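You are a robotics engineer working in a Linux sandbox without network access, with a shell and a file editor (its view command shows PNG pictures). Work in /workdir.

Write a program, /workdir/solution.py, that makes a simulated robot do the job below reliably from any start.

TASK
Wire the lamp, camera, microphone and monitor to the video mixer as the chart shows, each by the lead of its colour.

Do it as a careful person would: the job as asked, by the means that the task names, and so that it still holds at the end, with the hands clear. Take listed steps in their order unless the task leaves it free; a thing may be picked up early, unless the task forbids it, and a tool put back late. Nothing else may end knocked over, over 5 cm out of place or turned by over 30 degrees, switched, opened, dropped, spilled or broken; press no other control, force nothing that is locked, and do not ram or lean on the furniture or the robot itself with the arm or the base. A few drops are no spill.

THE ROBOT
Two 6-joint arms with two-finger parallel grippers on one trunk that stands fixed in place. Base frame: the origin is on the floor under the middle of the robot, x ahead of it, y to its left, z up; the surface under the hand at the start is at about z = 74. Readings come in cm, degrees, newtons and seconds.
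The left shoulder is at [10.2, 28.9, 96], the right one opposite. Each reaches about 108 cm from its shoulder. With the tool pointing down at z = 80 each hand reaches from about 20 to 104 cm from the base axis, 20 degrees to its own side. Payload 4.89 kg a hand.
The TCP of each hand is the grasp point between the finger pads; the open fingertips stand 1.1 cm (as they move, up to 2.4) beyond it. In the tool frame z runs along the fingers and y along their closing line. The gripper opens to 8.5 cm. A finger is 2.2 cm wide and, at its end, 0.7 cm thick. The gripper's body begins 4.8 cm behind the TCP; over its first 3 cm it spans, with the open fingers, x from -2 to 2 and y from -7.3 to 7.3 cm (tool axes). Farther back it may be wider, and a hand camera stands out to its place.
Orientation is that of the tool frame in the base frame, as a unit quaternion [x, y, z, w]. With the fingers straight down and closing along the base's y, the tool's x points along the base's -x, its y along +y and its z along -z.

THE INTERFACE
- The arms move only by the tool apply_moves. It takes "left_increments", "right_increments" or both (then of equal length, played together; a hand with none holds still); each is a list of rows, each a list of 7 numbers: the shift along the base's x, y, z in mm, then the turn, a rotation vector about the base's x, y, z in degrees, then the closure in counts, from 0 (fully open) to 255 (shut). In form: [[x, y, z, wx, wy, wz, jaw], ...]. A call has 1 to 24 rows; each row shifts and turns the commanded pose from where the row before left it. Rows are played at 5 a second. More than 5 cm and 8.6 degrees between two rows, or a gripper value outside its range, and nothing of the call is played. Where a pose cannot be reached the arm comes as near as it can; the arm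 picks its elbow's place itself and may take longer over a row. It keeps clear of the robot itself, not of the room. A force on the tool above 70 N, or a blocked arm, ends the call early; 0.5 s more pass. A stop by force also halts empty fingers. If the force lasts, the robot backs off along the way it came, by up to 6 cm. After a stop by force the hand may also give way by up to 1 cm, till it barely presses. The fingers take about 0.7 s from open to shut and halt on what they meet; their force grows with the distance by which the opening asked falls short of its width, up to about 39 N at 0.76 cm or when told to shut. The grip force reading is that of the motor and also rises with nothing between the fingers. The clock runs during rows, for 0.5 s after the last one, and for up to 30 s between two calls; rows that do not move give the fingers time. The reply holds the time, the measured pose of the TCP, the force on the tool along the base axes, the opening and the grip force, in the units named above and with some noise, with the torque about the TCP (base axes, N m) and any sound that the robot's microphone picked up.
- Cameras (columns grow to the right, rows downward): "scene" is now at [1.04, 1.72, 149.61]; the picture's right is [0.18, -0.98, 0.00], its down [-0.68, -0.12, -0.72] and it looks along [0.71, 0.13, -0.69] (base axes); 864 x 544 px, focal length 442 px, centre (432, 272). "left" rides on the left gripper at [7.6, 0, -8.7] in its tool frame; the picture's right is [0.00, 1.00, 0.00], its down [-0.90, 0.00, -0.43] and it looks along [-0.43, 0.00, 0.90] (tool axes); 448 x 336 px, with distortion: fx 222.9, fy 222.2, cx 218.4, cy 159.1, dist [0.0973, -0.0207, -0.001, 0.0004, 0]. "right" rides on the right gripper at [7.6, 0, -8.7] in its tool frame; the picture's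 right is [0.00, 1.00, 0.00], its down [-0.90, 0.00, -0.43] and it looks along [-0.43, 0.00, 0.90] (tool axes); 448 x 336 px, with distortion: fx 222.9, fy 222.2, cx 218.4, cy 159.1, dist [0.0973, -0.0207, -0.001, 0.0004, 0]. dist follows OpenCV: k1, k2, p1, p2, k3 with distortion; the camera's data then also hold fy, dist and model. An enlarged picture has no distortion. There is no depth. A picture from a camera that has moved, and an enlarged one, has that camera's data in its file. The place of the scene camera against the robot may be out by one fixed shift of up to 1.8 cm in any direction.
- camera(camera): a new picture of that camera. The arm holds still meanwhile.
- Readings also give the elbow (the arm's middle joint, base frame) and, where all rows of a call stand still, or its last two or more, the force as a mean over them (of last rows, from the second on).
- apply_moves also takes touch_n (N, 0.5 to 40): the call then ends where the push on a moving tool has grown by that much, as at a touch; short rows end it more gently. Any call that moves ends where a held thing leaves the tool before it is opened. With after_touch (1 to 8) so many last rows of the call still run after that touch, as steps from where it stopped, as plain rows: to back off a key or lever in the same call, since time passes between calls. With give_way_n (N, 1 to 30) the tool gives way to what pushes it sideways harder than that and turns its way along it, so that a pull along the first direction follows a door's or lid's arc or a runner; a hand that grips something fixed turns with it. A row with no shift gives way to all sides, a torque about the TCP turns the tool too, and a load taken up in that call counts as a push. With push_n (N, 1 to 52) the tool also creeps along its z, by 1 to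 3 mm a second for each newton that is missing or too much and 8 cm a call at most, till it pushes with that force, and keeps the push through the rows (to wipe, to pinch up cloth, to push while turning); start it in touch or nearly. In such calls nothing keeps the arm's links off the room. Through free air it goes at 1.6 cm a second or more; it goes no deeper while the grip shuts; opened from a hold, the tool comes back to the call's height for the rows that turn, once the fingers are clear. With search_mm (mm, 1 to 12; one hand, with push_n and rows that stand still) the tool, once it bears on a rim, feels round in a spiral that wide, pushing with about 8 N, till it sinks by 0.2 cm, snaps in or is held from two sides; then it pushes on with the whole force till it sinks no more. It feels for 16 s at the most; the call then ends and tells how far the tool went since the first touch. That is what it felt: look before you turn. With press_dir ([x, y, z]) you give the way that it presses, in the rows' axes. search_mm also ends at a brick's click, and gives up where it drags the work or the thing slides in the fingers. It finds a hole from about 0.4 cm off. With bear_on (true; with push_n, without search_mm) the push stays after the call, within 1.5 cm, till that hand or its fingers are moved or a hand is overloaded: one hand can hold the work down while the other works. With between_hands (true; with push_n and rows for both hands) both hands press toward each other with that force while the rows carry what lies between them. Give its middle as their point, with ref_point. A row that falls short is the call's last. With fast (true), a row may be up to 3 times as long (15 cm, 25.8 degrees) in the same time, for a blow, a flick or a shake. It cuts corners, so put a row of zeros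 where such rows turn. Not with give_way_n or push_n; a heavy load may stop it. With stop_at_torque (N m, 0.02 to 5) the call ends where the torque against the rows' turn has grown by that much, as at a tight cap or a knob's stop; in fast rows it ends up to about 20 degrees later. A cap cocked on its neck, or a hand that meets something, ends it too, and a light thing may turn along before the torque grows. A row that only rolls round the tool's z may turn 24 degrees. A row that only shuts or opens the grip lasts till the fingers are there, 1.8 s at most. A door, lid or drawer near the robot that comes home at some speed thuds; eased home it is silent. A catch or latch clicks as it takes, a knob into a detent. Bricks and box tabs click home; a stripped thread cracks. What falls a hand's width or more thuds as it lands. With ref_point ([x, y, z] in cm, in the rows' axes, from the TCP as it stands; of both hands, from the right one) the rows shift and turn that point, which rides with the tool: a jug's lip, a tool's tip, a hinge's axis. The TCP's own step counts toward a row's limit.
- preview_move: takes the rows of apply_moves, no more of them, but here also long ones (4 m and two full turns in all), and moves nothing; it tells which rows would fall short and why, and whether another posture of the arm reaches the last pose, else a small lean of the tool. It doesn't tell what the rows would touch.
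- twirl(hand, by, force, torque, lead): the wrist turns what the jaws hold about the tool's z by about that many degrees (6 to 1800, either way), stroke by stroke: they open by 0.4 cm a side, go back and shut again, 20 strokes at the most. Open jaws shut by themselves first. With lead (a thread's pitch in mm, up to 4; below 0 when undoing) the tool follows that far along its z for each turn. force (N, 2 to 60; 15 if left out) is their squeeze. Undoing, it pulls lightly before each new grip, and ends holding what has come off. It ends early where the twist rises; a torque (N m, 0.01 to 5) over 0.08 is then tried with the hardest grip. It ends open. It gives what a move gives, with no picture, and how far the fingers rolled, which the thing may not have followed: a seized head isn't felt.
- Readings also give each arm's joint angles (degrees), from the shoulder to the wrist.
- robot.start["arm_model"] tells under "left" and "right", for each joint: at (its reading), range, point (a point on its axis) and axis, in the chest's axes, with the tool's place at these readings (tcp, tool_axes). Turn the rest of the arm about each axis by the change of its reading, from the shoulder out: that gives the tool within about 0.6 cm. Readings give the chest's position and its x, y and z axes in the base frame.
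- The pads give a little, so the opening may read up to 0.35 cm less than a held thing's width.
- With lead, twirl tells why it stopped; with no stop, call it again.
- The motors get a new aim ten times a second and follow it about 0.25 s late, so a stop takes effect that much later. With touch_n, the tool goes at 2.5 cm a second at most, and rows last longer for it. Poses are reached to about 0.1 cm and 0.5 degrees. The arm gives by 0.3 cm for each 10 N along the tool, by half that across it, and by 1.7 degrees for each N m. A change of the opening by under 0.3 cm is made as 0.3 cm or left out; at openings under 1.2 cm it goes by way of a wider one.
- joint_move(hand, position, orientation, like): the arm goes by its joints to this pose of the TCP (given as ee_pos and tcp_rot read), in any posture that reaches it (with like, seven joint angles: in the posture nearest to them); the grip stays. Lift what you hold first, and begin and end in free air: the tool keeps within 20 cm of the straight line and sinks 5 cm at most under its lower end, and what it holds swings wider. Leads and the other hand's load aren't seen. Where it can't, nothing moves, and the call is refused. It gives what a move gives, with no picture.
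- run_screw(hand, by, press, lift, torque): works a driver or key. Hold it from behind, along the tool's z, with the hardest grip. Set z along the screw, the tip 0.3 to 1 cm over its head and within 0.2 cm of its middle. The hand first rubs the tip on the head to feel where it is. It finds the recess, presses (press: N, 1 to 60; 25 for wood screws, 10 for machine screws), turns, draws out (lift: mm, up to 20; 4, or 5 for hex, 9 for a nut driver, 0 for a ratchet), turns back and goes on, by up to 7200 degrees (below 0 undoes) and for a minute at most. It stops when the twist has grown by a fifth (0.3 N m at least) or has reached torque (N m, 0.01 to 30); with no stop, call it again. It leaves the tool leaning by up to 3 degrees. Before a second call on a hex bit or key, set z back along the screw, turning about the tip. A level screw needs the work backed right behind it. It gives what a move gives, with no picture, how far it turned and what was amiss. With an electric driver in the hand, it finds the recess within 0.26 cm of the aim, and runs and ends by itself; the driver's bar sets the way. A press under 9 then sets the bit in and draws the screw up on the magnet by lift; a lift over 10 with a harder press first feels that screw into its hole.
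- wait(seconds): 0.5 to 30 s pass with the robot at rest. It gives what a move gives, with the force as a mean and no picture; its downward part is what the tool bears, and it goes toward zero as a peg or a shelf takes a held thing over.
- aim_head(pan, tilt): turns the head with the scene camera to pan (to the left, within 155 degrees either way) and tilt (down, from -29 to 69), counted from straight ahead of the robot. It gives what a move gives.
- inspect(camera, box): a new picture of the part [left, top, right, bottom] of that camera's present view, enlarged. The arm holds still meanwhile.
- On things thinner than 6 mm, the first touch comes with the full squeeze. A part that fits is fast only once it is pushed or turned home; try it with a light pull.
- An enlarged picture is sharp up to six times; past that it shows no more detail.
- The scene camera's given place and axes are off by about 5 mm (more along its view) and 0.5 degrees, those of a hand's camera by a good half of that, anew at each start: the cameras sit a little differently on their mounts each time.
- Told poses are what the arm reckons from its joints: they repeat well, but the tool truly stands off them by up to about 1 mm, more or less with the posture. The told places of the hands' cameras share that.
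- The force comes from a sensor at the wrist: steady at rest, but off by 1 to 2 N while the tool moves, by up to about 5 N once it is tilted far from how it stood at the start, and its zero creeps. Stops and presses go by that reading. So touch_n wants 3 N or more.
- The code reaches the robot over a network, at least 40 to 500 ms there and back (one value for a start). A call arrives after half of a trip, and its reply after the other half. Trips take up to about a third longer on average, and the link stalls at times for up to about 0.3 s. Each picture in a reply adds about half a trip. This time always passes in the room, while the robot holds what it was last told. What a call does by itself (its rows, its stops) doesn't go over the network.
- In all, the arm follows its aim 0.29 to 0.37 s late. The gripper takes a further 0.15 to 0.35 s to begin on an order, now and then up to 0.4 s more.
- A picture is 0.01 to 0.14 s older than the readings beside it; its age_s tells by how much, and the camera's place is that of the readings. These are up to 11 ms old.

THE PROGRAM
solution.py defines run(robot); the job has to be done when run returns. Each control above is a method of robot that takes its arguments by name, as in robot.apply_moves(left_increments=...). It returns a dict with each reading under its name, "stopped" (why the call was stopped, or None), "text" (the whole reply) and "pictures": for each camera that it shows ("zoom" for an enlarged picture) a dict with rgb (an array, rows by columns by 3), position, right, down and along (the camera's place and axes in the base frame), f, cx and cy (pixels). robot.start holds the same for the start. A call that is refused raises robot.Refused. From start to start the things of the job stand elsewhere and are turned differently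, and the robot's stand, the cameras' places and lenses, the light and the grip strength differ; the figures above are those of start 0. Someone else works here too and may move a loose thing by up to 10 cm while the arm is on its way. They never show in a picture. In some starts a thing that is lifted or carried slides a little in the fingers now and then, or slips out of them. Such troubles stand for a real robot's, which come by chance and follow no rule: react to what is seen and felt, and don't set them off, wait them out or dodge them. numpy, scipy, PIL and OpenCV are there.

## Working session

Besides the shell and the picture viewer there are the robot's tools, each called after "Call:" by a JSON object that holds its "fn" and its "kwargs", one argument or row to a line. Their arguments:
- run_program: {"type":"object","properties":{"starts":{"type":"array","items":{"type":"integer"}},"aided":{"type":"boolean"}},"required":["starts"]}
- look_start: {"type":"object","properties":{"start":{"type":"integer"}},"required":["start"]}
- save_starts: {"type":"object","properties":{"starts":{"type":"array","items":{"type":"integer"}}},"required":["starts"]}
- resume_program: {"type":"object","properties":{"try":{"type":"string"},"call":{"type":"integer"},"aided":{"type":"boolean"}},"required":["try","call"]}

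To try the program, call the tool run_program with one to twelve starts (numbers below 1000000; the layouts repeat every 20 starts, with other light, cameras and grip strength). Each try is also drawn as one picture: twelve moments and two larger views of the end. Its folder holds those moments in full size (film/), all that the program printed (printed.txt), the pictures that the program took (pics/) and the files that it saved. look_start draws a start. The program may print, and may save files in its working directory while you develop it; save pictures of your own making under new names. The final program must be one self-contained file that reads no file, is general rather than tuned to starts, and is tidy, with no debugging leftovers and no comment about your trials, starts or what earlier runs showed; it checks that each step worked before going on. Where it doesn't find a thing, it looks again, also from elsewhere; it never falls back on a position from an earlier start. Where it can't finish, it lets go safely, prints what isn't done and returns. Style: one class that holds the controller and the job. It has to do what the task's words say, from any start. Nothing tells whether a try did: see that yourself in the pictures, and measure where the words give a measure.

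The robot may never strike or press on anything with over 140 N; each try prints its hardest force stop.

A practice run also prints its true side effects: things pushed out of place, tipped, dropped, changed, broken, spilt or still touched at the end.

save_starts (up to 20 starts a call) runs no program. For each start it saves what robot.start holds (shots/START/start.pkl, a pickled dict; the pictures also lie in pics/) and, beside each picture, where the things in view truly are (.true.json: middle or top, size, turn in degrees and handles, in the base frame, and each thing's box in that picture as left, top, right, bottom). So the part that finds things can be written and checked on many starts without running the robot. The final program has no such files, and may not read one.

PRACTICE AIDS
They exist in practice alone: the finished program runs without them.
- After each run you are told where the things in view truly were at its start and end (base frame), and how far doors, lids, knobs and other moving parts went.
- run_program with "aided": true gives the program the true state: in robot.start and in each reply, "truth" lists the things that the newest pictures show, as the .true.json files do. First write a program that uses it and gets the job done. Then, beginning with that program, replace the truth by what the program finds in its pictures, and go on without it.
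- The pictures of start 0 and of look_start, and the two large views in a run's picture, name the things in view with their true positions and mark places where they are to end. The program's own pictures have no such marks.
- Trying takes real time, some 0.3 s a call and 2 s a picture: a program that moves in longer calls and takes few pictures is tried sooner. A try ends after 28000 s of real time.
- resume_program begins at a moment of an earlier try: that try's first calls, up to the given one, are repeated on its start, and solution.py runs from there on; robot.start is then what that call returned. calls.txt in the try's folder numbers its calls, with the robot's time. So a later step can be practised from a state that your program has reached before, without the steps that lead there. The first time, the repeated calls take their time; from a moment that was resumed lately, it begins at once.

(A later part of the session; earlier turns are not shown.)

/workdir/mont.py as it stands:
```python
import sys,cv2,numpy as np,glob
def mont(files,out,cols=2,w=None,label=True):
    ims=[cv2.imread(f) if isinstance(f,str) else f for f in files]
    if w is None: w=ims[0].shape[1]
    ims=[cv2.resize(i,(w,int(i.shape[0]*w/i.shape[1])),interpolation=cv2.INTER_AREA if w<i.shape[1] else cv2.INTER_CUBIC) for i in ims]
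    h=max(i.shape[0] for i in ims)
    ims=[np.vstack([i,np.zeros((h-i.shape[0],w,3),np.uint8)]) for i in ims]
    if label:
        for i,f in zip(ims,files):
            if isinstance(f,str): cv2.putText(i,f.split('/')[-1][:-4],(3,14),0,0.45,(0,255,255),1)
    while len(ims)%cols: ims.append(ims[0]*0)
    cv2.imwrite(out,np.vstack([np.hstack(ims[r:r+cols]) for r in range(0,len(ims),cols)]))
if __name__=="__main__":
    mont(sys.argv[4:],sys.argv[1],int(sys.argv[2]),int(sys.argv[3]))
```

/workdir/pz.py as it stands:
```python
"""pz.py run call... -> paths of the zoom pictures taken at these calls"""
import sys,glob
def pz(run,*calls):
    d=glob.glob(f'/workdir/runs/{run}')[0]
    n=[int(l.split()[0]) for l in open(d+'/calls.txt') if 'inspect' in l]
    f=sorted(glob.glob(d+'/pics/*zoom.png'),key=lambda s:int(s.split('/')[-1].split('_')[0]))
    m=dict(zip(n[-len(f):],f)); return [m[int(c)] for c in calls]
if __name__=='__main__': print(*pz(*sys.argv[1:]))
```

Call:
{"fn": "run_program", "kwargs": {
  "starts": [386,392,396,383,384,387,388,389,390,394]
}}

```text
start 386: the program ran to its end; ended at 1014 s after 549 calls; force stops 1, the hardest at 70 N; side effects: none; picture: runs/031_start386/film.png
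truly, at the start (base frame, cm): red lead middle [72.4, 28.3, 74.5]; red plug middle [67.3, 30.0, 74.6], turned -93.0 degrees; red plug middle [66.6, 16.0, 74.6], turned -93.0 degrees; blue lead middle [70.1, 11.9, 74.5]; blue plug middle [66.0, 24.5, 74.6], turned -123.0 degrees; blue plug middle [58.4, 12.8, 74.6], turned -123.0 degrees; yellow lead middle [75.3, 4.6, 74.3]; yellow plug middle [64.6, -1.9, 74.6], turned -93.0 degrees; yellow plug middle [65.2, 12.1, 74.6], turned -93.0 degrees; green lead middle [70.6, -23.7, 74.3]; green plug middle [63.0, -31.2, 74.6], turned -73.0 degrees; green plug middle [59.0, -17.8, 74.6], turned -73.0 degrees; desk microphone middle [79.3, -11.6, 84.0], turned -91.0 degrees; field monitor middle [81.1, -24.6, 83.0], turned -89.0 degrees; video lamp middle [80.1, 36.9, 84.2], turned -87.0 degrees; video camera middle [79.6, 23.6, 82.0], turned -87.0 degrees
truly, at the end (base frame, cm): red lead middle [72.0, 24.8, 79.1]; red plug middle [78.8, 13.3, 80.4], turned -87.0 degrees; red plug middle [72.9, 36.3, 76.9], turned 98.0 degrees; blue lead middle [65.2, 26.9, 75.7]; blue plug middle [69.6, 30.7, 77.2], turned 165.0 degrees; blue plug middle [72.0, 23.3, 76.9], turned 90.0 degrees; yellow lead middle [75.3, -5.2, 82.3]; yellow plug middle [72.9, -11.3, 77.0], turned 88.0 degrees; yellow plug middle [79.1, 1.2, 80.1], turned -88.0 degrees; green lead middle [75.7, -14.3, 81.3]; green plug middle [74.0, -24.8, 77.0], turned 91.0 degrees; green plug middle [79.3, -2.8, 80.4], turned -90.0 degrees; brown carton right bottom flap middle [61.5, 81.5, 74.6], turned to -0.0 degrees (shut 90.0, open 0.0)
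truly, parts that move: brown carton right bottom flap turns from 90 (shut) to 0 (open) degrees: -0 at the start, -0 to -0 on the way, -0 at the end; brown carton back bottom flap turns from 90 (shut) to 0 (open) degrees: 0 at the start, 0 to 0 on the way, 0 at the end
MIC lead: the plug did not go in
LAMP lead: a cable lies against the red plug
LAMP lead: stopped in row 2 (left hand): the force on the tool passed its limit at 70 N (the readings are from after the stop); the commanded pose is now the measured one
LAMP lead: a cable lies against the red plug
CAMERA lead: the fingers missed the blue cable
CAMERA lead: stopped in row 2 (left hand): the held thing left the tool; the commanded pose is now the measured one
CAMERA lead: the fingers missed the blue cable
Not plugged in: CAMERA lead at the mixer

start 392: the program ran to its end; ended at 1052 s after 588 calls; force stops 1, the hardest at 70 N; side effects: none; picture: runs/031_start392/film.png
truly, at the start (base frame, cm): red lead middle [72.3, 39.6, 74.3]; red plug middle [65.4, 49.9, 74.6], turned -112.0 degrees; red plug middle [60.2, 36.9, 74.6], turned -112.0 degrees; blue lead middle [74.1, 19.7, 74.6]; blue plug middle [71.1, 26.0, 74.6], turned -110.0 degrees; blue plug middle [66.4, 12.8, 74.6], turned -110.0 degrees; yellow lead middle [73.2, -3.2, 74.3]; yellow plug middle [61.2, -6.8, 74.6], turned -107.0 degrees; yellow plug middle [65.4, 6.6, 74.6], turned -107.0 degrees; green lead middle [67.6, -18.7, 74.3]; green plug middle [60.3, -28.6, 74.6], turned -71.0 degrees; green plug middle [55.7, -15.4, 74.6], turned -71.0 degrees; video camera middle [81.7, 28.4, 82.0], turned -92.0 degrees; video lamp middle [79.4, 41.7, 84.3], turned -86.0 degrees; video mixer middle [81.3, 9.9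, 76.4], turned -90.0 degrees; field monitor middle [81.8, -20.7, 83.0], turned -97.0 degrees
truly, at the end (base frame, cm): red lead middle [70.1, 28.7, 79.5]; red plug middle [78.3, 18.0, 80.5], turned -98.0 degrees; red plug middle [73.5, 41.1, 77.0], turned 96.0 degrees; blue lead middle [72.6, 21.3, 80.1]; blue plug middle [78.3, 13.9, 80.4], turned -90.0 degrees; blue plug middle [74.0, 28.6, 77.0], turned 89.0 degrees; yellow lead middle [75.5, -4.4, 78.7]; yellow plug middle [78.5, 5.9, 80.1], turned -91.0 degrees; yellow plug middle [77.4, -7.0, 77.0], turned 91.0 degrees; green lead middle [75.1, -9.4, 79.0]; green plug middle [74.7, -19.8, 77.0], turned 85.0 degrees; green plug middle [78.5, 1.9, 80.4], turned 89.0 degrees
truly, parts that move: brown carton right bottom flap turns from 90 (shut) to 0 (open) degrees: -0 at the start, -0 to -0 on the way, -0 at the end
LAMP lead: the plug did not go in
CAMERA lead: stopped in row 1 (left hand): the held thing left the tool; the commanded pose is now the measured one
CAMERA lead: stopped in row 1 (left hand): the held thing left the tool; the commanded pose is now the measured one
CAMERA lead: stopped in row 2 (left hand): the force on the tool passed its limit at 70 N (the readings are from after the stop); the commanded pose is now the measured one
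CAMERA lead: a cable lies against the blue plug
CAMERA lead: a cable lies against the blue plug
All four leads are plugged in.

start 396: the program ran to its end; ended at 582 s after 342 calls; force stops 0; side effects: none; picture: runs/031_start396/film.png
truly, at the start (base frame, cm): red lead middle [73.2, 37.7, 74.3]; red plug middle [61.2, 40.6, 74.6], turned -69.0 degrees; red plug middle [66.2, 27.5, 74.6], turned -69.0 degrees; blue lead middle [70.8, 14.7, 74.3]; blue plug middle [59.9, 20.5, 74.6], turned -84.0 degrees; blue plug middle [61.4, 6.6, 74.6], turned -84.0 degrees; yellow lead middle [79.8, 12.3, 74.4]; yellow plug middle [74.3, 1.1, 74.6], turned -60.0 degrees; yellow plug middle [67.3, 13.2, 74.6], turned -61.0 degrees; green lead middle [77.7, -18.6, 74.3]; green plug middle [72.1, -21.6, 74.6], turned -81.0 degrees; green plug middle [70.0, -7.7, 74.6], turned -81.0 degrees; video camera middle [87.0, 24.0, 82.0], turned -90.0 degrees; video lamp middle [92.3, 38.4, 84.2], turned -67.0 degrees; red tape gun middle [77.4, 60.4, 76.9], turned 10.0 degrees; field monitor middle [85.4, -24.5, 83.0], turned -92.0 degrees
truly, at the end (base frame, cm): red lead middle [79.8, 24.7, 78.8]; red plug middle [85.4, 13.6, 80.3], turned -92.0 degrees; red plug middle [85.9, 35.6, 77.0], turned 113.0 degrees; blue lead middle [80.0, 19.8, 79.6]; blue plug middle [79.4, 24.0, 77.0], turned 90.0 degrees; blue plug middle [85.3, 9.6, 80.3], turned -92.0 degrees; yellow lead middle [82.7, -2.9, 79.9]; yellow plug middle [79.7, -12.0, 77.0], turned 90.0 degrees; yellow plug middle [85.0, 1.6, 80.1], turned -93.0 degrees; green lead middle [79.7, -12.5, 78.0]; green plug middle [78.3, -24.1, 77.0], turned 86.0 degrees; green plug middle [84.8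, -2.4, 80.4], turned -93.0 degrees
truly, parts that move: brown carton right bottom flap turns from 90 (shut) to 0 (open) degrees: -0 at the start, -0 to -0 on the way, -0 at the end
All four leads are plugged in.

start 383: the program ran to its end; ended at 619 s after 362 calls; force stops 0; side effects: none; picture: runs/031_start383/film.png
truly, at the start (base frame, cm): red lead middle [74.8, 39.3, 74.3]; red plug middle [65.5, 47.5, 74.6], turned -97.0 degrees; red plug middle [63.8, 33.6, 74.6], turned -97.0 degrees; blue lead middle [71.9, 13.8, 74.4]; blue plug middle [68.2, 19.6, 74.6], turned -122.0 degrees; blue plug middle [60.9, 7.7, 74.6], turned -122.0 degrees; yellow lead middle [69.1, -4.5, 74.3]; yellow plug middle [60.2, -13.4, 74.6], turned -79.0 degrees; yellow plug middle [57.5, 0.4, 74.6], turned -79.0 degrees; green lead middle [70.3, -20.0, 74.4]; green plug middle [59.9, -21.5, 74.6], turned -107.0 degrees; green plug middle [64.1, -8.2, 74.6], turned -107.0 degrees; video lamp middle [81.0, 38.4, 84.3], turned -81.0 degrees; field monitor middle [80.1, -24.4, 83.0], turned -92.0 degrees; video camera middle [81.9, 24.0, 82.0], turned -92.0 degrees; desk microphone middle [81.5, -12.0, 84.0], turned -90.0 degrees
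truly, at the end (base frame, cm): red lead middle [73.1, 26.4, 80.0]; red plug middle [79.4, 13.7, 80.3], turned -87.0 degrees; red plug middle [74.0, 37.1, 77.1], turned 103.0 degrees; blue lead middle [76.4, 16.6, 80.9]; blue plug middle [74.3, 24.3, 76.9], turned 88.0 degrees; blue plug middle [79.6, 9.7, 80.4], turned -88.0 degrees; yellow lead middle [75.9, -6.1, 78.7]; yellow plug middle [79.9, 1.7, 80.1], turned -88.0 degrees; yellow plug middle [74.7, -12.0, 77.0], turned 90.0 degrees; green lead middle [75.1, -12.7, 77.8]; green plug middle [73.0, -24.2, 77.0], turned 87.0 degrees; green plug middle [80.1, -2.3, 80.4], turned -88.0 degrees; brown carton right bottom flap middle [61.5, 81.5, 74.6], turned to -0.0 degrees (shut 90.0, open 0.0)
truly, parts that move: brown carton right bottom flap turns from 90 (shut) to 0 (open) degrees: -0 at the start, -0 to -0 on the way, -0 at the end; brown carton right wall turns from 90 (shut) to 0 (open) degrees: 2 at the start, 2 to 2 on the way, 2 at the end
All four leads are plugged in.

start 384: the program ran to its end; ended at 1265 s after 671 calls; force stops 0; side effects: none; picture: runs/031_start384/film.png
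truly, at the start (base frame, cm): red lead middle [72.8, 41.9, 74.3]; red plug middle [61.9, 47.8, 74.6], turned -84.0 degrees; red plug middle [63.4, 33.9, 74.6], turned -84.0 degrees; blue lead middle [76.8, 14.9, 74.3]; blue plug middle [66.7, 22.1, 74.6], turned -91.0 degrees; blue plug middle [66.5, 8.1, 74.6], turned -91.0 degrees; yellow lead middle [73.3, 2.9, 74.4]; yellow plug middle [66.6, 0.7, 74.6], turned -89.0 degrees; yellow plug middle [66.2, 14.7, 74.6], turned -89.0 degrees; green lead middle [75.5, -23.2, 74.5]; green plug middle [71.3, -28.4, 74.6], turned -88.0 degrees; green plug middle [70.8, -14.4, 74.6], turned -88.0 degrees; video camera middle [82.1, 23.5, 82.1], turned -87.0 degrees; video lamp middle [85.4, 36.7, 84.2], turned -90.0 degrees; desk microphone middle [81.7, -11.5, 84.0], turned -94.0 degrees; field monitor middle [81.5, -24.0, 83.0], turned -90.0 degrees
truly, at the end (base frame, cm): red lead middle [77.3, 25.2, 80.0]; red plug middle [78.4, 36.7, 77.0], turned 90.0 degrees; red plug middle [79.6, 13.5, 80.3], turned -90.0 degrees; blue lead middle [74.4, 14.9, 78.1]; blue plug middle [79.6, 9.5, 80.4], turned 90.0 degrees; blue plug middle [74.6, 23.2, 77.0], turned 93.0 degrees; yellow lead middle [76.2, -3.1, 79.4]; yellow plug middle [74.9, -11.0, 77.0], turned 86.0 degrees; yellow plug middle [79.6, 1.5, 80.1], turned -91.0 degrees; green lead middle [75.9, -11.0, 80.6]; green plug middle [74.4, -24.0, 77.0], turned 89.0 degrees; green plug middle [79.6, -2.5, 80.4], turned -91.0 degrees; brown carton right bottom flap middle [61.5, 81.5, 74.6], turned to -0.0 degrees (shut 90.0, open 0.0)
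truly, parts that move: brown carton right bottom flap turns from 90 (shut) to 0 (open) degrees: -0 at the start, -0 to -0 on the way, -0 at the end; brown carton right wall turns from 90 (shut) to 0 (open) degrees: 2 at the start, 2 to 2 on the way, 2 at the end
CAMERA lead: the left hand fell short
CAMERA lead: the blue plug does not show clearly
CAMERA lead: the fingers closed to 2.4 cm on the blue plug
CAMERA lead: the plug did not go in
CAMERA lead: the blue plug does not show clearly
CAMERA lead: the blue plug does not show clearly
All four leads are plugged in.

start 387: the program ran to its end; ended at 75 s after 29 calls; force stops 0; side effects: none; picture: runs/031_start387/film.png
truly, at the start (base frame, cm): red lead middle [72.8, 25.1, 74.4]; red plug middle [67.6, 36.1, 74.6], turned -119.0 degrees; red plug middle [60.3, 24.2, 74.6], turned -120.0 degrees; blue lead middle [74.4, 22.4, 74.3]; blue plug middle [64.6, 30.3, 74.6], turned -96.0 degrees; blue plug middle [63.8, 16.3, 74.6], turned -95.0 degrees; yellow lead middle [78.5, -7.9, 74.3]; yellow plug middle [68.3, -15.2, 74.6], turned -89.0 degrees; yellow plug middle [67.9, -1.2, 74.6], turned -89.0 degrees; green lead middle [64.9, -31.4, 74.3]; green plug middle [54.9, -38.7, 74.6], turned -88.0 degrees; green plug middle [54.5, -24.7, 74.6], turned -88.0 degrees; desk microphone middle [81.5, -17.1, 84.0], turned -90.0 degrees; field monitor middle [81.5, -29.0, 83.0], turned -90.0 degrees; video lamp middle [83.4, 32.6, 84.2], turned -75.0 degrees
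truly, at the end (base frame, cm): red lead middle [72.8, 25.1, 74.4]; red plug middle [67.6, 36.1, 74.6], turned -119.0 degrees; red plug middle [60.3, 24.2, 74.6], turned -120.0 degrees; blue lead middle [74.4, 22.4, 74.3]; blue plug middle [64.6, 30.3, 74.6], turned -96.0 degrees; blue plug middle [63.8, 16.3, 74.6], turned -95.0 degrees; yellow lead middle [78.5, -7.9, 74.3]; yellow plug middle [68.3, -15.2, 74.6], turned -89.0 degrees; yellow plug middle [67.9, -1.2, 74.6], turned -89.0 degrees; green lead middle [64.9, -31.4, 74.3]; green plug middle [54.9, -38.7, 74.6], turned -88.0 degrees; green plug middle [54.5, -24.7, 74.6], turned -88.0 degrees; desk microphone middle [81.5, -17.1, 84.0], turned -90.0 degrees; field monitor middle [81.5, -29.0, 83.0], turned -90.0 degrees; video mixer middle [82.5, 0.5, 76.5], turned -90.0 degrees; brown carton right bottom flap middle [61.5, 76.5, 74.6], turned to -0.0 degrees (shut 90.0, open 0.0)
truly, parts that move: brown carton right bottom flap turns from 90 (shut) to 0 (open) degrees: -0 at the start, -0 to -0 on the way, -0 at the end; brown carton back bottom flap turns from 90 (shut) to 0 (open) degrees: 0 at the start, 0 to 0 on the way, 0 at the end
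Stopped: the right camera does not show the fingers clearly
Not plugged in: LAMP lead at the device, LAMP lead at the mixer, CAMERA lead at the device, CAMERA lead at the mixer, MIC lead at the device, MIC lead at the mixer, MONITOR lead at the device, MONITOR lead at the mixer

start 388: the program ran to its end; ended at 907 s after 454 calls; force stops 0; side effects: none; picture: runs/031_start388/film.png
truly, at the start (base frame, cm): red lead middle [71.4, 40.7, 74.3]; red plug middle [64.4, 50.9, 74.6], turned -111.0 degrees; red plug middle [59.4, 37.8, 74.6], turned -111.0 degrees; blue lead middle [71.6, 5.5, 74.3]; blue plug middle [62.8, 14.1, 74.6], turned -100.0 degrees; blue plug middle [60.3, 0.3, 74.6], turned -100.0 degrees; yellow lead middle [75.9, 1.9, 74.4]; yellow plug middle [68.1, -8.0, 74.6], turned -72.0 degrees; yellow plug middle [63.7, 5.2, 74.6], turned -73.0 degrees; green lead middle [71.4, -16.2, 74.3]; green plug middle [64.1, -26.2, 74.6], turned -70.0 degrees; green plug middle [59.4, -13.0, 74.6], turned -70.0 degrees; desk microphone middle [81.5, -7.0, 84.0], turned -90.0 degrees; video camera middle [82.0, 28.5, 82.0], turned -87.0 degrees; field monitor middle [85.3, -19.9, 83.0], turned -88.0 degrees; video lamp middle [86.2, 41.8, 84.2], turned -89.0 degrees
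truly, at the end (base frame, cm): red lead middle [75.6, 28.6, 78.1]; red plug middle [79.1, 41.6, 77.0], turned 94.0 degrees; red plug middle [81.3, 20.0, 80.3], turned -103.0 degrees; blue lead middle [75.6, 18.5, 80.3]; blue plug middle [80.4, 16.1, 80.4], turned 76.0 degrees; blue plug middle [74.3, 28.5, 77.0], turned 92.0 degrees; yellow lead middle [74.5, 5.5, 77.7]; yellow plug middle [75.8, -6.9, 77.0], turned 89.0 degrees; yellow plug middle [78.5, 8.4, 80.1], turned -103.0 degrees; green lead middle [77.4, -8.4, 79.4]; green plug middle [78.3, -20.1, 77.0], turned 92.0 degrees; green plug middle [77.6, 4.4, 80.4], turned -105.0 degrees
truly, parts that move: brown carton right bottom flap turns from 90 (shut) to 0 (open) degrees: -0 at the start, -0 to -0 on the way, -0 at the end
MIC lead: stopped in row 5 (right hand): the arm was blocked (forearm on something outside); the commanded pose is now the measured one
MIC lead: stopped in row 4 (right hand): the arm was blocked (forearm on something outside); the commanded pose is now the measured one
All four leads are plugged in.

start 389: the program ran to its end; ended at 628 s after 346 calls; force stops 0; side effects: none; picture: runs/031_start389/film.png
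truly, at the start (base frame, cm): red lead middle [74.5, 33.7, 74.3]; red plug middle [70.4, 40.4, 74.6], turned -119.0 degrees; red plug middle [63.5, 28.2, 74.6], turned -119.0 degrees; blue lead middle [71.5, 15.5, 74.3]; blue plug middle [59.6, 19.5, 74.6], turned -61.0 degrees; blue plug middle [66.3, 7.2, 74.6], turned -61.0 degrees; yellow lead middle [69.2, -1.5, 74.3]; yellow plug middle [62.0, -11.7, 74.6], turned -68.0 degrees; yellow plug middle [56.8, 1.3, 74.6], turned -68.0 degrees; green lead middle [69.3, -27.5, 74.3]; green plug middle [59.4, -34.9, 74.6], turned -88.0 degrees; green plug middle [58.8, -20.9, 74.6], turned -88.0 degrees; video camera middle [80.8, 24.2, 82.0], turned -92.0 degrees; video lamp middle [84.7, 37.4, 84.2], turned -92.0 degrees; field monitor middle [81.5, -24.0, 83.0], turned -90.0 degrees; desk microphone middle [81.4, -11.3, 84.0], turned -86.0 degrees
truly, at the end (base frame, cm): red lead middle [77.8, 28.3, 80.3]; red plug middle [78.9, 37.3, 77.0], turned 94.0 degrees; red plug middle [79.7, 14.0, 80.3], turned -90.0 degrees; blue lead middle [75.2, 21.0, 80.5]; blue plug middle [79.7, 10.0, 80.4], turned -89.0 degrees; blue plug middle [73.3, 24.5, 77.0], turned 88.0 degrees; yellow lead middle [75.0, -5.4, 78.9]; yellow plug middle [79.9, 1.9, 80.1], turned -90.0 degrees; yellow plug middle [74.5, -11.8, 77.0], turned 94.0 degrees; green lead middle [74.9, -11.1, 77.8]; green plug middle [74.4, -23.9, 77.0], turned 89.0 degrees; green plug middle [79.8, -2.0, 80.4], turned -90.0 degrees; brown carton right bottom flap middle [61.5, 81.5, 74.6], turned to -0.0 degrees (shut 90.0, open 0.0)
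truly, parts that move: brown carton right bottom flap turns from 90 (shut) to 0 (open) degrees: -0 at the start, -0 to -0 on the way, -0 at the end; brown carton back bottom flap turns from 90 (shut) to 0 (open) degrees: 0 at the start, 0 to 0 on the way, 0 at the end
LAMP lead: the plug did not go in
All four leads are plugged in.

start 390: the program ran to its end; ended at 635 s after 297 calls; force stops 0; side effects: none; picture: runs/031_start390/film.png
truly, at the start (base frame, cm): red lead middle [70.4, 47.1, 74.3]; red plug middle [58.1, 46.4, 74.6], turned -52.0 degrees; red plug middle [66.6, 35.4, 74.6], turned -52.0 degrees; blue lead middle [70.8, 8.4, 74.3]; blue plug middle [65.3, 19.5, 74.6], turned -119.0 degrees; blue plug middle [58.5, 7.2, 74.6], turned -119.0 degrees; yellow lead middle [68.8, -0.3, 74.4]; yellow plug middle [62.6, -11.3, 74.6], turned -63.0 degrees; yellow plug middle [56.3, 1.2, 74.6], turned -63.0 degrees; green lead middle [70.6, -22.3, 74.3]; green plug middle [64.2, -32.8, 74.6], turned -66.0 degrees; green plug middle [58.5, -20.0, 74.6], turned -66.0 degrees; desk microphone middle [81.5, -12.0, 84.0], turned -90.0 degrees; field monitor middle [81.5, -24.0, 83.0], turned -90.0 degrees; video camera middle [80.1, 24.0, 82.0], turned -90.0 degrees; video mixer middle [82.6, 5.4, 76.4], turned -85.0 degrees
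truly, at the end (base frame, cm): red lead middle [72.7, 24.8, 78.6]; red plug middle [79.0, 13.1, 80.3], turned -85.0 degrees; red plug middle [77.1, 36.7, 76.9], turned 106.0 degrees; blue lead middle [73.5, 12.2, 77.9]; blue plug middle [72.8, 24.0, 76.9], turned 91.0 degrees; blue plug middle [79.4, 9.2, 80.4], turned -85.0 degrees; yellow lead middle [75.2, -0.5, 78.9]; yellow plug middle [74.7, -12.0, 77.0], turned 90.0 degrees; yellow plug middle [80.2, 1.2, 80.1], turned -84.0 degrees; green lead middle [76.9, -13.9, 80.2]; green plug middle [74.4, -23.9, 77.0], turned 89.0 degrees; green plug middle [80.5, -2.8, 80.4], turned -85.0 degrees; brown carton right bottom flap middle [61.5, 81.5, 74.6], turned to -0.0 degrees (shut 90.0, open 0.0)
truly, parts that move: brown carton right bottom flap turns from 90 (shut) to 0 (open) degrees: -0 at the start, -0 to -0 on the way, -0 at the end
All four leads are plugged in.

start 394: the program ran to its end; ended at 1100 s after 582 calls; force stops 0; side effects: fk yellow lead a on the floor; fk yellow lead b on the floor; picture: runs/031_start394/film.png
truly, at the start (base frame, cm): red lead middle [72.0, 41.3, 74.3]; red plug middle [59.8, 43.8, 74.6], turned -67.0 degrees; red plug middle [65.3, 30.9, 74.6], turned -67.0 degrees; blue lead middle [73.7, 15.3, 74.4]; blue plug middle [68.3, 21.4, 74.6], turned -88.0 degrees; blue plug middle [68.9, 7.4, 74.6], turned -88.0 degrees; yellow lead middle [74.2, -5.7, 74.4]; yellow plug middle [65.5, -14.3, 74.6], turned -102.0 degrees; yellow plug middle [68.3, -0.6, 74.6], turned -102.0 degrees; green lead middle [76.7, -27.0, 74.3]; green plug middle [65.8, -32.8, 74.6], turned -96.0 degrees; green plug middle [67.3, -18.9, 74.6], turned -96.0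 degrees; video camera middle [79.6, 23.6, 82.0], turned -86.0 degrees; video lamp middle [83.2, 37.2, 84.3], turned -85.0 degrees; field monitor middle [82.0, -24.7, 83.1], turned -92.0 degrees; desk microphone middle [85.7, -11.3, 84.0], turned -91.0 degrees
truly, at the end (base frame, cm): red lead middle [75.6, 27.1, 82.2]; red plug middle [79.6, 13.5, 80.3], turned -89.0 degrees; red plug middle [76.2, 36.6, 77.0], turned 96.0 degrees; blue lead middle [71.8, 17.6, 80.1]; blue plug middle [79.6, 9.5, 80.3], turned -90.0 degrees; blue plug middle [72.0, 23.1, 77.0], turned 94.0 degrees; yellow lead middle [36.7, 7.9, 0.9]; yellow plug middle [29.8, 9.0, 0.6], turned -159.0 degrees; yellow plug middle [33.3, 16.8, 0.6], turned 158.0 degrees; green lead middle [50.0, 13.7, 59.9]; green plug middle [53.1, 17.8, 74.6], turned -34.0 degrees; green plug middle [49.6, 12.6, 40.1], turned -133.0 degrees; brown carton right bottom flap middle [61.5, 81.5, 74.6], turned to -0.0 degrees (shut 90.0, open 0.0)
truly, parts that move: brown carton right bottom flap turns from 90 (shut) to 0 (open) degrees: -0 at the start, -0 to -0 on the way, -0 at the end
MIC lead: the plug did not go in
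MIC lead: the fingers missed the yellow plug
MIC lead: a cable lies against the yellow plug
MONITOR lead: the plug did not go in
MONITOR lead: the green plug does not show clearly
MONITOR lead: the green plug does not show clearly
MONITOR lead: the green plug does not show clearly
MONITOR lead: the green plug does not show clearly
MONITOR lead: the fingers closed to 1.19 cm on the green plug
MONITOR lead: the fingers closed to 1.19 cm on the green plug
MONITOR lead: the fingers closed to 1.19 cm on the green plug
Not plugged in: MIC lead at the device, MIC lead at the mixer, MONITOR lead at the device, MONITOR lead at the mixer
```

```bash
cd /workdir && cat > sh.py <<'E'
import sys,glob,re
d=glob.glob('runs/'+sys.argv[1])[0]; lo,hi=(list(map(int,sys.argv[2:4]))+[0,9999][len(sys.argv)-2:])[:2]; row=''
for l in open(d+'/log.txt'):
    w=l.split()
    if not lo<=int(w[0])<=hi: continue
    r=lambda s:re.sub(r'-?\d+\.\d+',lambda m:str(round(float(m[0]))),s)
    if w[2]=='STEP':
        A=[a.split() for a in re.findall(r'\[([^\]]*)\]',r(l))]; g=re.findall(r'<([^>]*)>',l); g=g[0].split() if g else 0
        print(row); row=f"{w[0]} {w[3]} {w[4][:3]} {w[5][0] if w[3]=='connect' else ''} "+' > '.join(f'{a[0]},{a[1]}@{a[3]}' for a in A)+(f' {g[0][0]}{g[1][0]} {g[2]} {g[3]} {g[4]}' if g else '')+' '
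    elif w[2]=='miss': row+='('+[x for x in w if ':' in x][-1].replace('0.','.')+')'
    elif w[2]=='snap': row+='+'
    elif w[2]=='TROUBLE': row+=' !'+' '.join(w[3:])[:60]
    elif w[2]=='SOUND': row+=' '+w[5]
print(row)
E
python sh.py 031_start394; python mont.py my/a.png 3 560 $(ls runs/031_start394/sv_* | head -12)
```

```text
32 free MON  67,-19@174 lT -48 0.20 0 
65 connect MIC F 69,-1@168 rF 20 0.15 0 (2.69:11) !the plug did not go in
107 connect LAM F 65,31@204 lF 20 0.15 0 +
136 connect CAM F 69,7@183 lF 20 0.15 0 +
164 connect MON F 65,-33@198 rF 12 0.15 0 +
192 shift MIC  68,0@121 > 57,4@-20 rT 0 0.55 0  !the fingers missed the yellow plug
206 shift MIC  67,0@113 > 56,4@-20 rT 0 0.55 0 
224 connect MIC F 56,3@142 rF 20 0.15 0  !a cable lies against the yellow plug
234 shift MIC  56,3@142 > 53,8@-60 lT 0 0.55 0  thud,
252 tug MIC  75,-17@-57 > 63,-27@-57  pop,
264 connect MON F 56,-28@339 rF 20 0.15 0 (.18:9)(1.41:14) !the plug did not go in
300 shift MON  56,-28@339 > 55,-20@-80 lT 0 0.55 0 
320 connect MON F 56,-20@438 rF 20 0.15 0  !the green plug does not show clearly
329 shift MON  56,-20@438 > 55,-12@-80 rT 0 0.55 0 
347 connect MON F 56,-11@442 rF 20 0.15 0  !the green plug does not show clearly
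356 shift MON  56,-11@442 > 58,3@-100 rT 0 0.55 0 
374 connect MON F 58,3@69 rF 20 0.15 0  !the green plug does not show clearly
383 shift MON  58,3@69 > 56,14@-80 lT 0 0.55 0 
401 connect MON F 57,13@80 rF 20 0.15 0  !the green plug does not show clearly
410 shift MON  57,13@80 > 55,21@-80 lT 0 0.55 0 
428 connect MON F 56,21@86 lF 20 0.15 0  !the fingers closed to 1.19 cm on the green plug
445 shift MON  56,21@84 > 57,26@-100 lT 0 0.55 0 
463 connect MON F 57,26@79 lF 20 0.15 0  !the fingers closed to 1.19 cm on the green plug
480 shift MON  57,26@77 > 56,34@-80 lT 0 0.55 0 
498 connect MON F 56,34@86 rF 20 0.15 0  !the fingers closed to 1.19 cm on the green plug
515 tug MIC  56,30@79 > 53,14@79 
527 connect LAM T 60,44@203 lT 34 0.15 0 +
555 connect CAM T 62,38@142 lT 34 0.15 0 +
```

View /workdir/my/a.png

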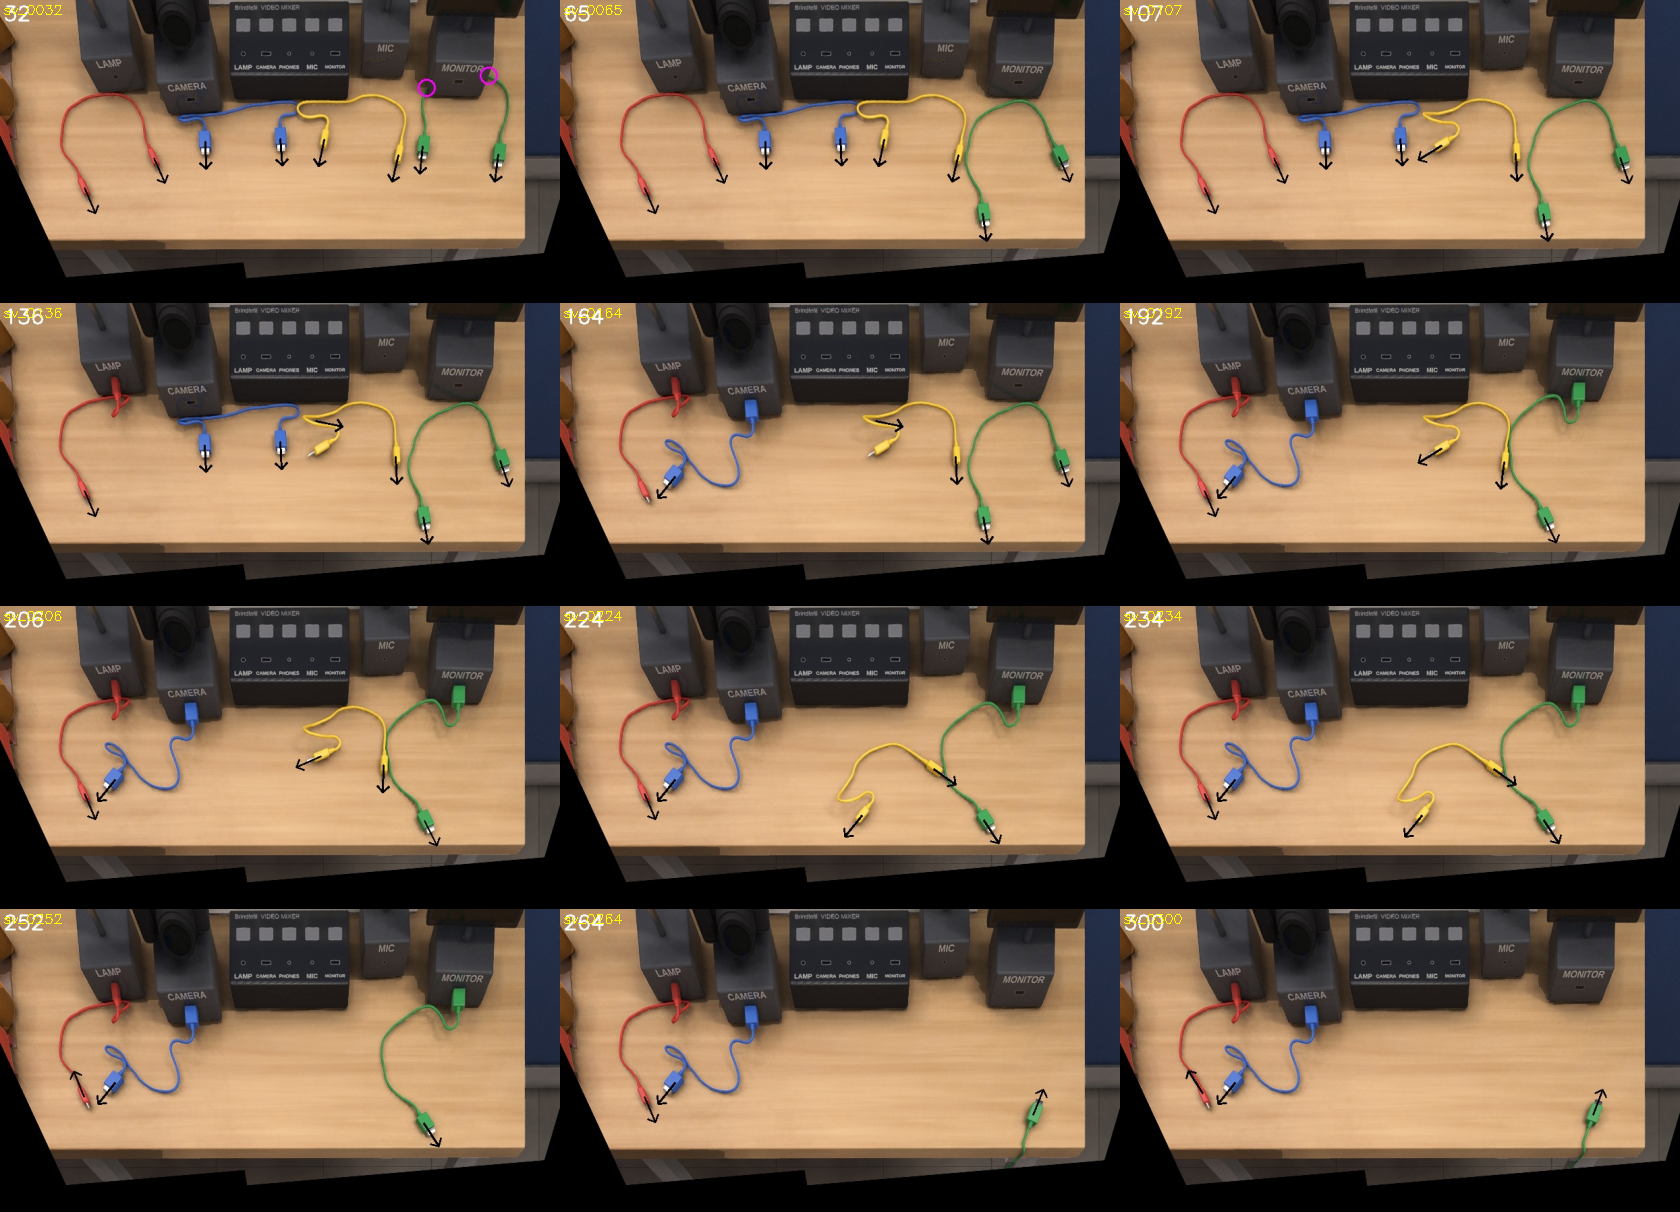

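```bash
cd /workdir && R=runs/031_start394; awk '$1>=238 && $1<=262' $R/moves.txt | cut -c1-170; grep -E "^(8[0-9]|9[0-9]|23[5-9]|25[0-9]) " $R/log.txt | grep -E "pick|miss|cable|lead MIC|socket" | cut -c1-220; ls $R/film; grep mount runs/031_start387/log.txt
```

```text
239 l [55.6 3.6 79.4 -39.2 0.1 0] dev [-0.07 -0.01 -0.05] [0.2 0 0.1] F [0 0 0]
240 l [55.6 3.6 76.9 -39.2 0.1 0] dev [-0.01 -0.11 0.42] [-0.4 0 -0.1] F [-4 -2 9]
241 l [55.6 3.6 76.9 -39.2 0.1 0] dev [0.04 0.11 -0.4] [0.1 0.1 -0.1] F [1 -0 -0]
242 l [55.6 3.6 76.9 -39.2 0.1 0] dev [0.05 -0.02 0.03] [0.1 0.1 -0.1] F [-0 0 0]
243 l [55.6 3.6 76.9 -39.2 0.1 0] dev [-0.01 0.01 0.01] [0.1 -0.2 0.3] F [0 -0 0]
244 l [55.6 3.6 78.7 -39.2 0.1 0] dev [0.01 -0.01 -0.04] [0.1 -0.2 -0.2] F [0 0 -0]
245 l [53.2 7.8 78.6 -60 0 0] dev [-0.05 0.02 0.03] [0.2 0 0.1] F [0 0 0]
246 l [53.2 7.8 77.8 -60 0 0] dev [0.07 0.04 -0] [0.2 0 0.1] F [1 -1 1]
247 l [53.2 7.8 76.9 -60 0 0] dev [-0.03 -0.03 0.01] [-0.3 0.2 0.1] F [1 0 1]
248 l [53.2 7.8 76.9 -60 0 0] dev [-0.04 -0.04 0.01] [0.2 -0.4 0.1] F [0 0 0]
249 l [53.2 7.8 81.9 -60 0 0] dev [0.04 0.06 -0.05] [0.1 0.2 -0.4] F [0 0 -0]
250 l [38 58 103 0 0 0] dev [-0.03 0.04 0.02] [0 -0.3 0.1] F [-1 -1 0] heard: thud, thud, thud
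253 r [75.4 -17 80.4 -56.8 0 0] dev [-0.15 -0.06 -0.04] [-0.1 -0.2 0.4] F [-1 -1 0]
254 r [75.4 -17 76.4 -56.8 0 0] dev [0.08 -0.05 0.02] [-0.1 -0.2 -0] F [0 -1 1]
255 r [75.4 -17 76.4 -56.8 0 0] dev [-0.02 0.06 0.07] [-0.1 0.2 -0] F [-1 -1 0]
256 r [75.4 -17 78.2 -56.8 0 0] dev [-0.02 -0.04 -0.04] [-0.2 0.4 -0] F [-1 -1 0]
257 r [62.6 -26.6 78.2 -56.8 0 0] dev [0.02 -0.05 -0.01] [0.5 -0.1 -0] F [1 -0 0]
258 r [62.6 -26.6 77.4 -56.8 0 0] dev [-0.05 0.07 -0.04] [-0.1 -0.2 -0] F [0 -0 1]
259 r [62.6 -26.6 76.4 -56.8 0 0] dev [0.02 -0.03 0.01] [-0.1 -0.2 -0] F [-0 -1 1]
260 r [62.6 -26.6 76.4 -56.8 0 0] dev [0.04 -0.02 0.02] [-0.1 0.2 -0] F [-0 -1 0]
261 r [62.6 -26.6 81.4 -56.8 0 0] dev [-0.02 -0.01 0.01] [0.4 -0.2 -0] F [0 -0 -0]
262 r [38 -56 103 0 0 0] dev [-0.07 0.08 -0.06] [-0.2 0 0.2] F [-0 -1 -0] heard: pop, thud
82 t181 socket MIC False [0 0 0.04] 0.69
95 t195 miss 0.39:3 0.70:3 0.81:8 0.90:11 0.96:14 1.13:16 1.34:16 1.66:15 2.02:9 2.12:12 2.39:11 2.69:11 [-10.8 -1.7 3.6] [0 -0.18 -0.05]
238 t468 pick MIC <left True 0 0.55 0 0> [-0.05 0.03 0 -1.26 0] propped [-0.09 0.06 0.26 0.18 0.11] 0.00 0.37
252 t491 lead MIC () () ()
255 t504 cable 0.24
00_0s.png
01_66s.png
02_99s.png
03_155s.png
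04_193s.png
05_267s.png
06_339s.png
07_482s.png
08_601s.png
09_839s.png
10_984s.png
11_1100s.png
12 t47 mount left [0.24 0.02 -0.57] 0.40 0.23
25 t70 mount right [-0.42 -0.06 0.35] 0.19 0.18
27 t72 mount right [-0.42 -0.06 0.34] 0.19 0.10
29 t75 mount right [-0.42 -0.06 0.34] 0.19 0.10
```

```bash
cd /workdir && cat > solution.py <<'E'
def run(robot):
    h = 'left' if robot.start['left_ee_pos'][2]<90 else 'right'
    w = robot.start[h+'_grip_width']; J=lambda o:int(253-o*253/8.5)
    def go(*rows, o=w, **k):
        r = robot.apply_moves(**{h+'_increments':[[*row,J(o)] for row in rows]}, **k)
    Z=lambda z:(0,0,z,0,0,0)
    robot.camera(camera=h)
    go(Z(0),Z(0),o=6); robot.camera(camera=h)
    go(Z(30),Z(-30),Z(30),Z(-30),Z(30),Z(-30),o=6); robot.camera(camera=h)
    go(Z(40),Z(40),o=6); robot.camera(camera=h)
    go(Z(-70),Z(70),Z(-70),Z(70),Z(-70),Z(70),o=6,fast=True); robot.camera(camera=h)
    go(Z(40),Z(40),o=6); robot.camera(camera=h)
E
```

```text
(no output)
```

Call:
{"fn": "resume_program", "kwargs": {
  "try": "031_start394",
  "call": 249
}}

```text
start 394: the program ran to its end; ended at 494 s after 11 calls; force stops 0; side effects: none; picture: runs/032_start394/film.png
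truly, at the start (base frame, cm): red lead middle [72.0, 41.3, 74.3]; red plug middle [59.8, 43.8, 74.6], turned -67.0 degrees; red plug middle [65.3, 30.9, 74.6], turned -67.0 degrees; blue lead middle [73.7, 15.3, 74.4]; blue plug middle [68.3, 21.4, 74.6], turned -88.0 degrees; blue plug middle [68.9, 7.4, 74.6], turned -88.0 degrees; yellow lead middle [74.2, -5.7, 74.4]; yellow plug middle [65.5, -14.3, 74.6], turned -102.0 degrees; yellow plug middle [68.3, -0.6, 74.6], turned -102.0 degrees; green lead middle [76.7, -27.0, 74.3]; green plug middle [65.8, -32.8, 74.6], turned -96.0 degrees; green plug middle [67.3, -18.9, 74.6], turned -96.0 degrees; video camera middle [79.6, 23.6, 82.0], turned -86.0 degrees; video lamp middle [83.2, 37.2, 84.3], turned -85.0 degrees; field monitor middle [82.0, -24.7, 83.1], turned -92.0 degrees; desk microphone middle [85.7, -11.3, 84.0], turned -91.0 degrees
truly, at the end (base frame, cm): red lead middle [72.4, 42.3, 74.8]; red plug middle [59.8, 43.8, 74.6], turned -67.0 degrees; red plug middle [76.2, 36.6, 77.0], turned 96.0 degrees; blue lead middle [65.3, 31.3, 75.1]; blue plug middle [62.5, 38.2, 74.6], turned -128.0 degrees; blue plug middle [72.0, 23.1, 77.0], turned 94.0 degrees; yellow lead middle [58.9, 7.3, 75.1]; yellow plug middle [61.2, -3.5, 74.6], turned -33.0 degrees; yellow plug middle [52.0, 6.0, 74.8], turned -105.0 degrees; green lead middle [68.4, -16.4, 74.9]; green plug middle [74.8, -24.5, 77.0], turned 89.0 degrees; green plug middle [54.7, -19.2, 74.6], turned -57.0 degrees; video camera middle [79.6, 23.6, 82.0], turned -86.0 degrees; video mixer middle [82.5, 5.5, 76.4], turned -90.0 degrees; desk microphone middle [87.2, -11.2, 84.0], turned -88.0 degrees
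truly, parts that move: brown carton right bottom flap turns from 90 (shut) to 0 (open) degrees: -0 at the start, -0 to -0 on the way, -0 at the end
```

```bash
cd /workdir && python mont.py my/a.png 4 400 $(python pz.py 031_start394 238) $(ls runs/032*/pics/*left.png | tail -6)
```

```text
(no output)
```

View /workdir/my/a.png

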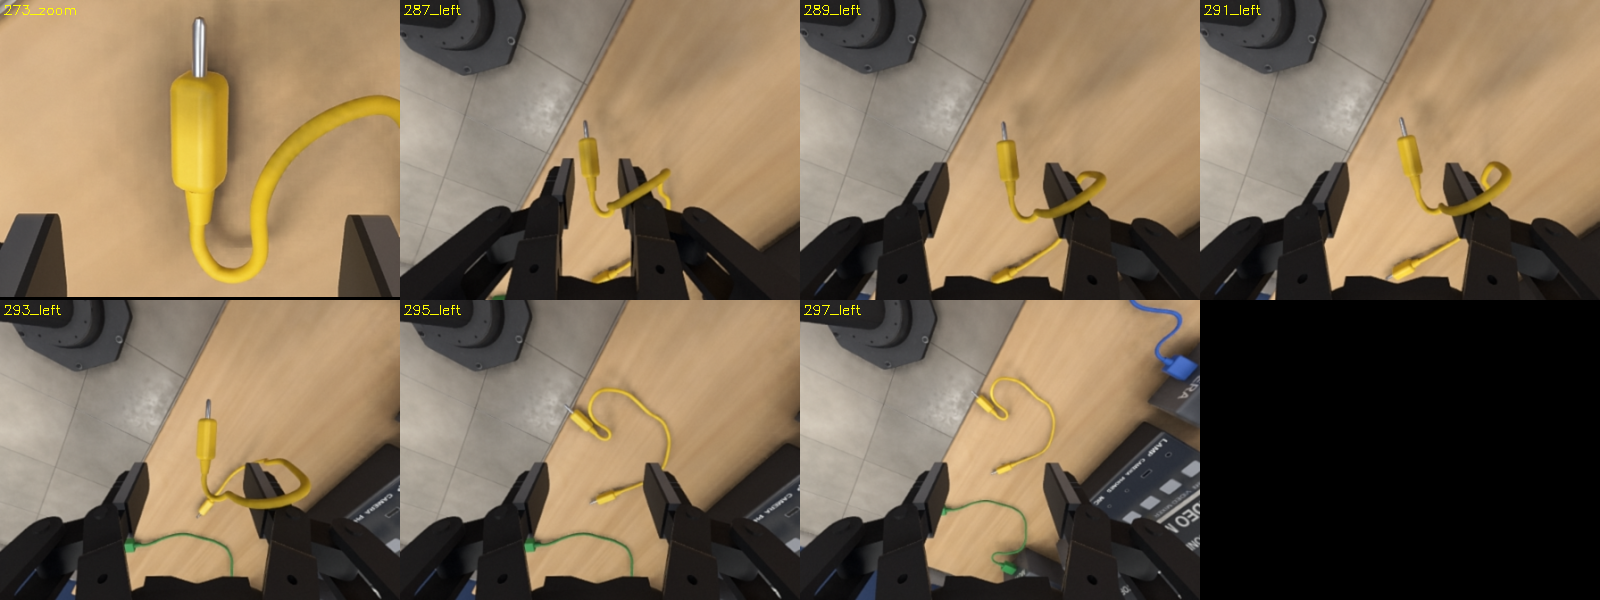

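```bash
cd /workdir && cat > t24.py <<'E'
import glob,re,numpy as np,collections
S=collections.defaultdict(list)
for d in sorted(glob.glob('runs/02[45]_*')+glob.glob('runs/031*')):
    for l in open(d+'/log.txt'):
        w=l.split()
        if w[2]=='STEP' and w[3]=='connect': k=(w[4],w[5]); g=re.findall(r'<([^>]*)>',l)[0].split()
        if w[2]=='pick': pr=re.findall(r'\[([^\]]*)\]',l)[1].split()
        if w[2]=='held': wd=w[3]
        if w[2] in('snap','miss'):
            t=[tuple(map(float,x.split(':'))) for x in w if ':' in x]
            if w[2]=='snap': S[k].append(int(max(x[1] for x in t)))
            elif k[1]=='False' and t[-1][0]>.9: print(d[5:8],d[-3:],w[0],k[0][:3],g[0][0],g[2],g[5],wd,'z,dip',pr[2],pr[4],' '.join(w[3:]).replace('0.','.'))
for k,v in S.items(): print(k,sorted(v))
E
python t24.py
```

```text
025 375 228 LAM l 20 0 1.20 z,dip -0.08 0.63 .37:3 .58:6 .64:10 .93:11 1.05:13 1.26:13 1.57:11 1.73:12 1.90:6 2.19:11 [-11.2 -.9 2.9] [-0 .01 -.26]
025 378 141 MIC r 20 0 1.20 z,dip 0.02 0.93 .42:3 .53:5 .84:5 .84:10 .92:16 1.11:16 1.28:18 1.50:17 1.99:8 2.25:9 2.42:10 [-1.4 -.4 2.8] [0 -.01 -.22]
031 386 122 MIC l 20 0 1.20 z,dip -0.12 1.09 .37:3 .48:8 .72:8 .75:12 .76:18 1.08:16 1.34:15 1.65:11 1.83:12 2.11:13 2.31:11 2.50:11 [-11.4 -.2 3.2] [0 .1 -.19]
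031 389 60 LAM l 12 0 1.20 z,dip 0.01 1.24 .35:5 .50:7 .59:11 .67:13 .85:17 1.02:17 1.33:18 1.66:12 1.88:13 2.10:13 [-13 -.2 2.4] [-0 -.06 .01]
031 392 154 LAM l 20 0 1.21 z,dip -0.07 0.61 .38:1 .56:4 .73:6 .86:10 .95:12 1.26:10 1.46:10 1.79:11 1.87:12 2.13:13 [-13.2 -1 3.3] [-0 0 -.36]
031 394 95 MIC r 20 0 1.19 z,dip 0.04 0.73 .39:3 .70:3 .81:8 .90:11 .96:14 1.13:16 1.34:16 1.66:15 2.02:9 2.12:12 2.39:11 2.69:11 [-1.8 -1.7 3.6] [0 -.18 -.05]
031 394 290 MON r 20 0 2.17 z,dip 0.36 -9.22 .21:10 .37:11 .60:12 .75:15 .89:14 1.24:11 1.41:14 [-14.1 .3 2.4] [-0 -.03 -.19]
('LAMP', 'False') [10, 10, 10, 10, 11, 11, 11, 11, 12, 12, 12, 12, 12, 13, 13, 13, 13, 13, 13, 13, 13, 13, 13, 14, 14, 14, 14, 14, 15]
('CAMERA', 'False') [10, 10, 11, 11, 11, 11, 11, 11, 11, 11, 12, 12, 12, 13, 13, 13, 13, 14, 14, 14, 14, 14, 14, 14, 15, 15, 16, 16, 17, 20, 22]
('MIC', 'False') [10, 11, 11, 11, 11, 12, 12, 12, 13, 13, 13, 13, 13, 13, 13, 13, 13, 13, 14, 14, 14, 14, 14, 14, 14, 14]
('MONITOR', 'False') [10, 10, 11, 11, 11, 12, 12, 12, 12, 12, 12, 12, 13, 13, 13, 13, 13, 13, 13, 13, 14, 14, 14, 14, 14, 14, 14]
('LAMP', 'True') [11, 12, 12, 12, 12, 12, 12, 12, 12, 13, 13, 13, 13, 13, 13, 13, 13, 14, 14, 14, 14, 14, 14, 14, 14, 15]
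('MONITOR', 'True') [11, 12, 12, 12, 12, 12, 12, 12, 12, 12, 13, 13, 13, 13, 13, 13, 13, 13, 13, 14, 14, 14, 14, 14, 15, 17]
('MIC', 'True') [12, 12, 12, 12, 12, 14, 14, 14, 14, 14, 14, 14, 14, 14, 14, 14, 14, 14, 14, 14, 14, 15, 19, 19, 21, 23]
('CAMERA', 'True') [10, 11, 11, 11, 12, 12, 12, 12, 12, 13, 13, 13, 13, 13, 14, 14, 14, 14, 14, 14, 14, 14, 14, 14, 14]
```

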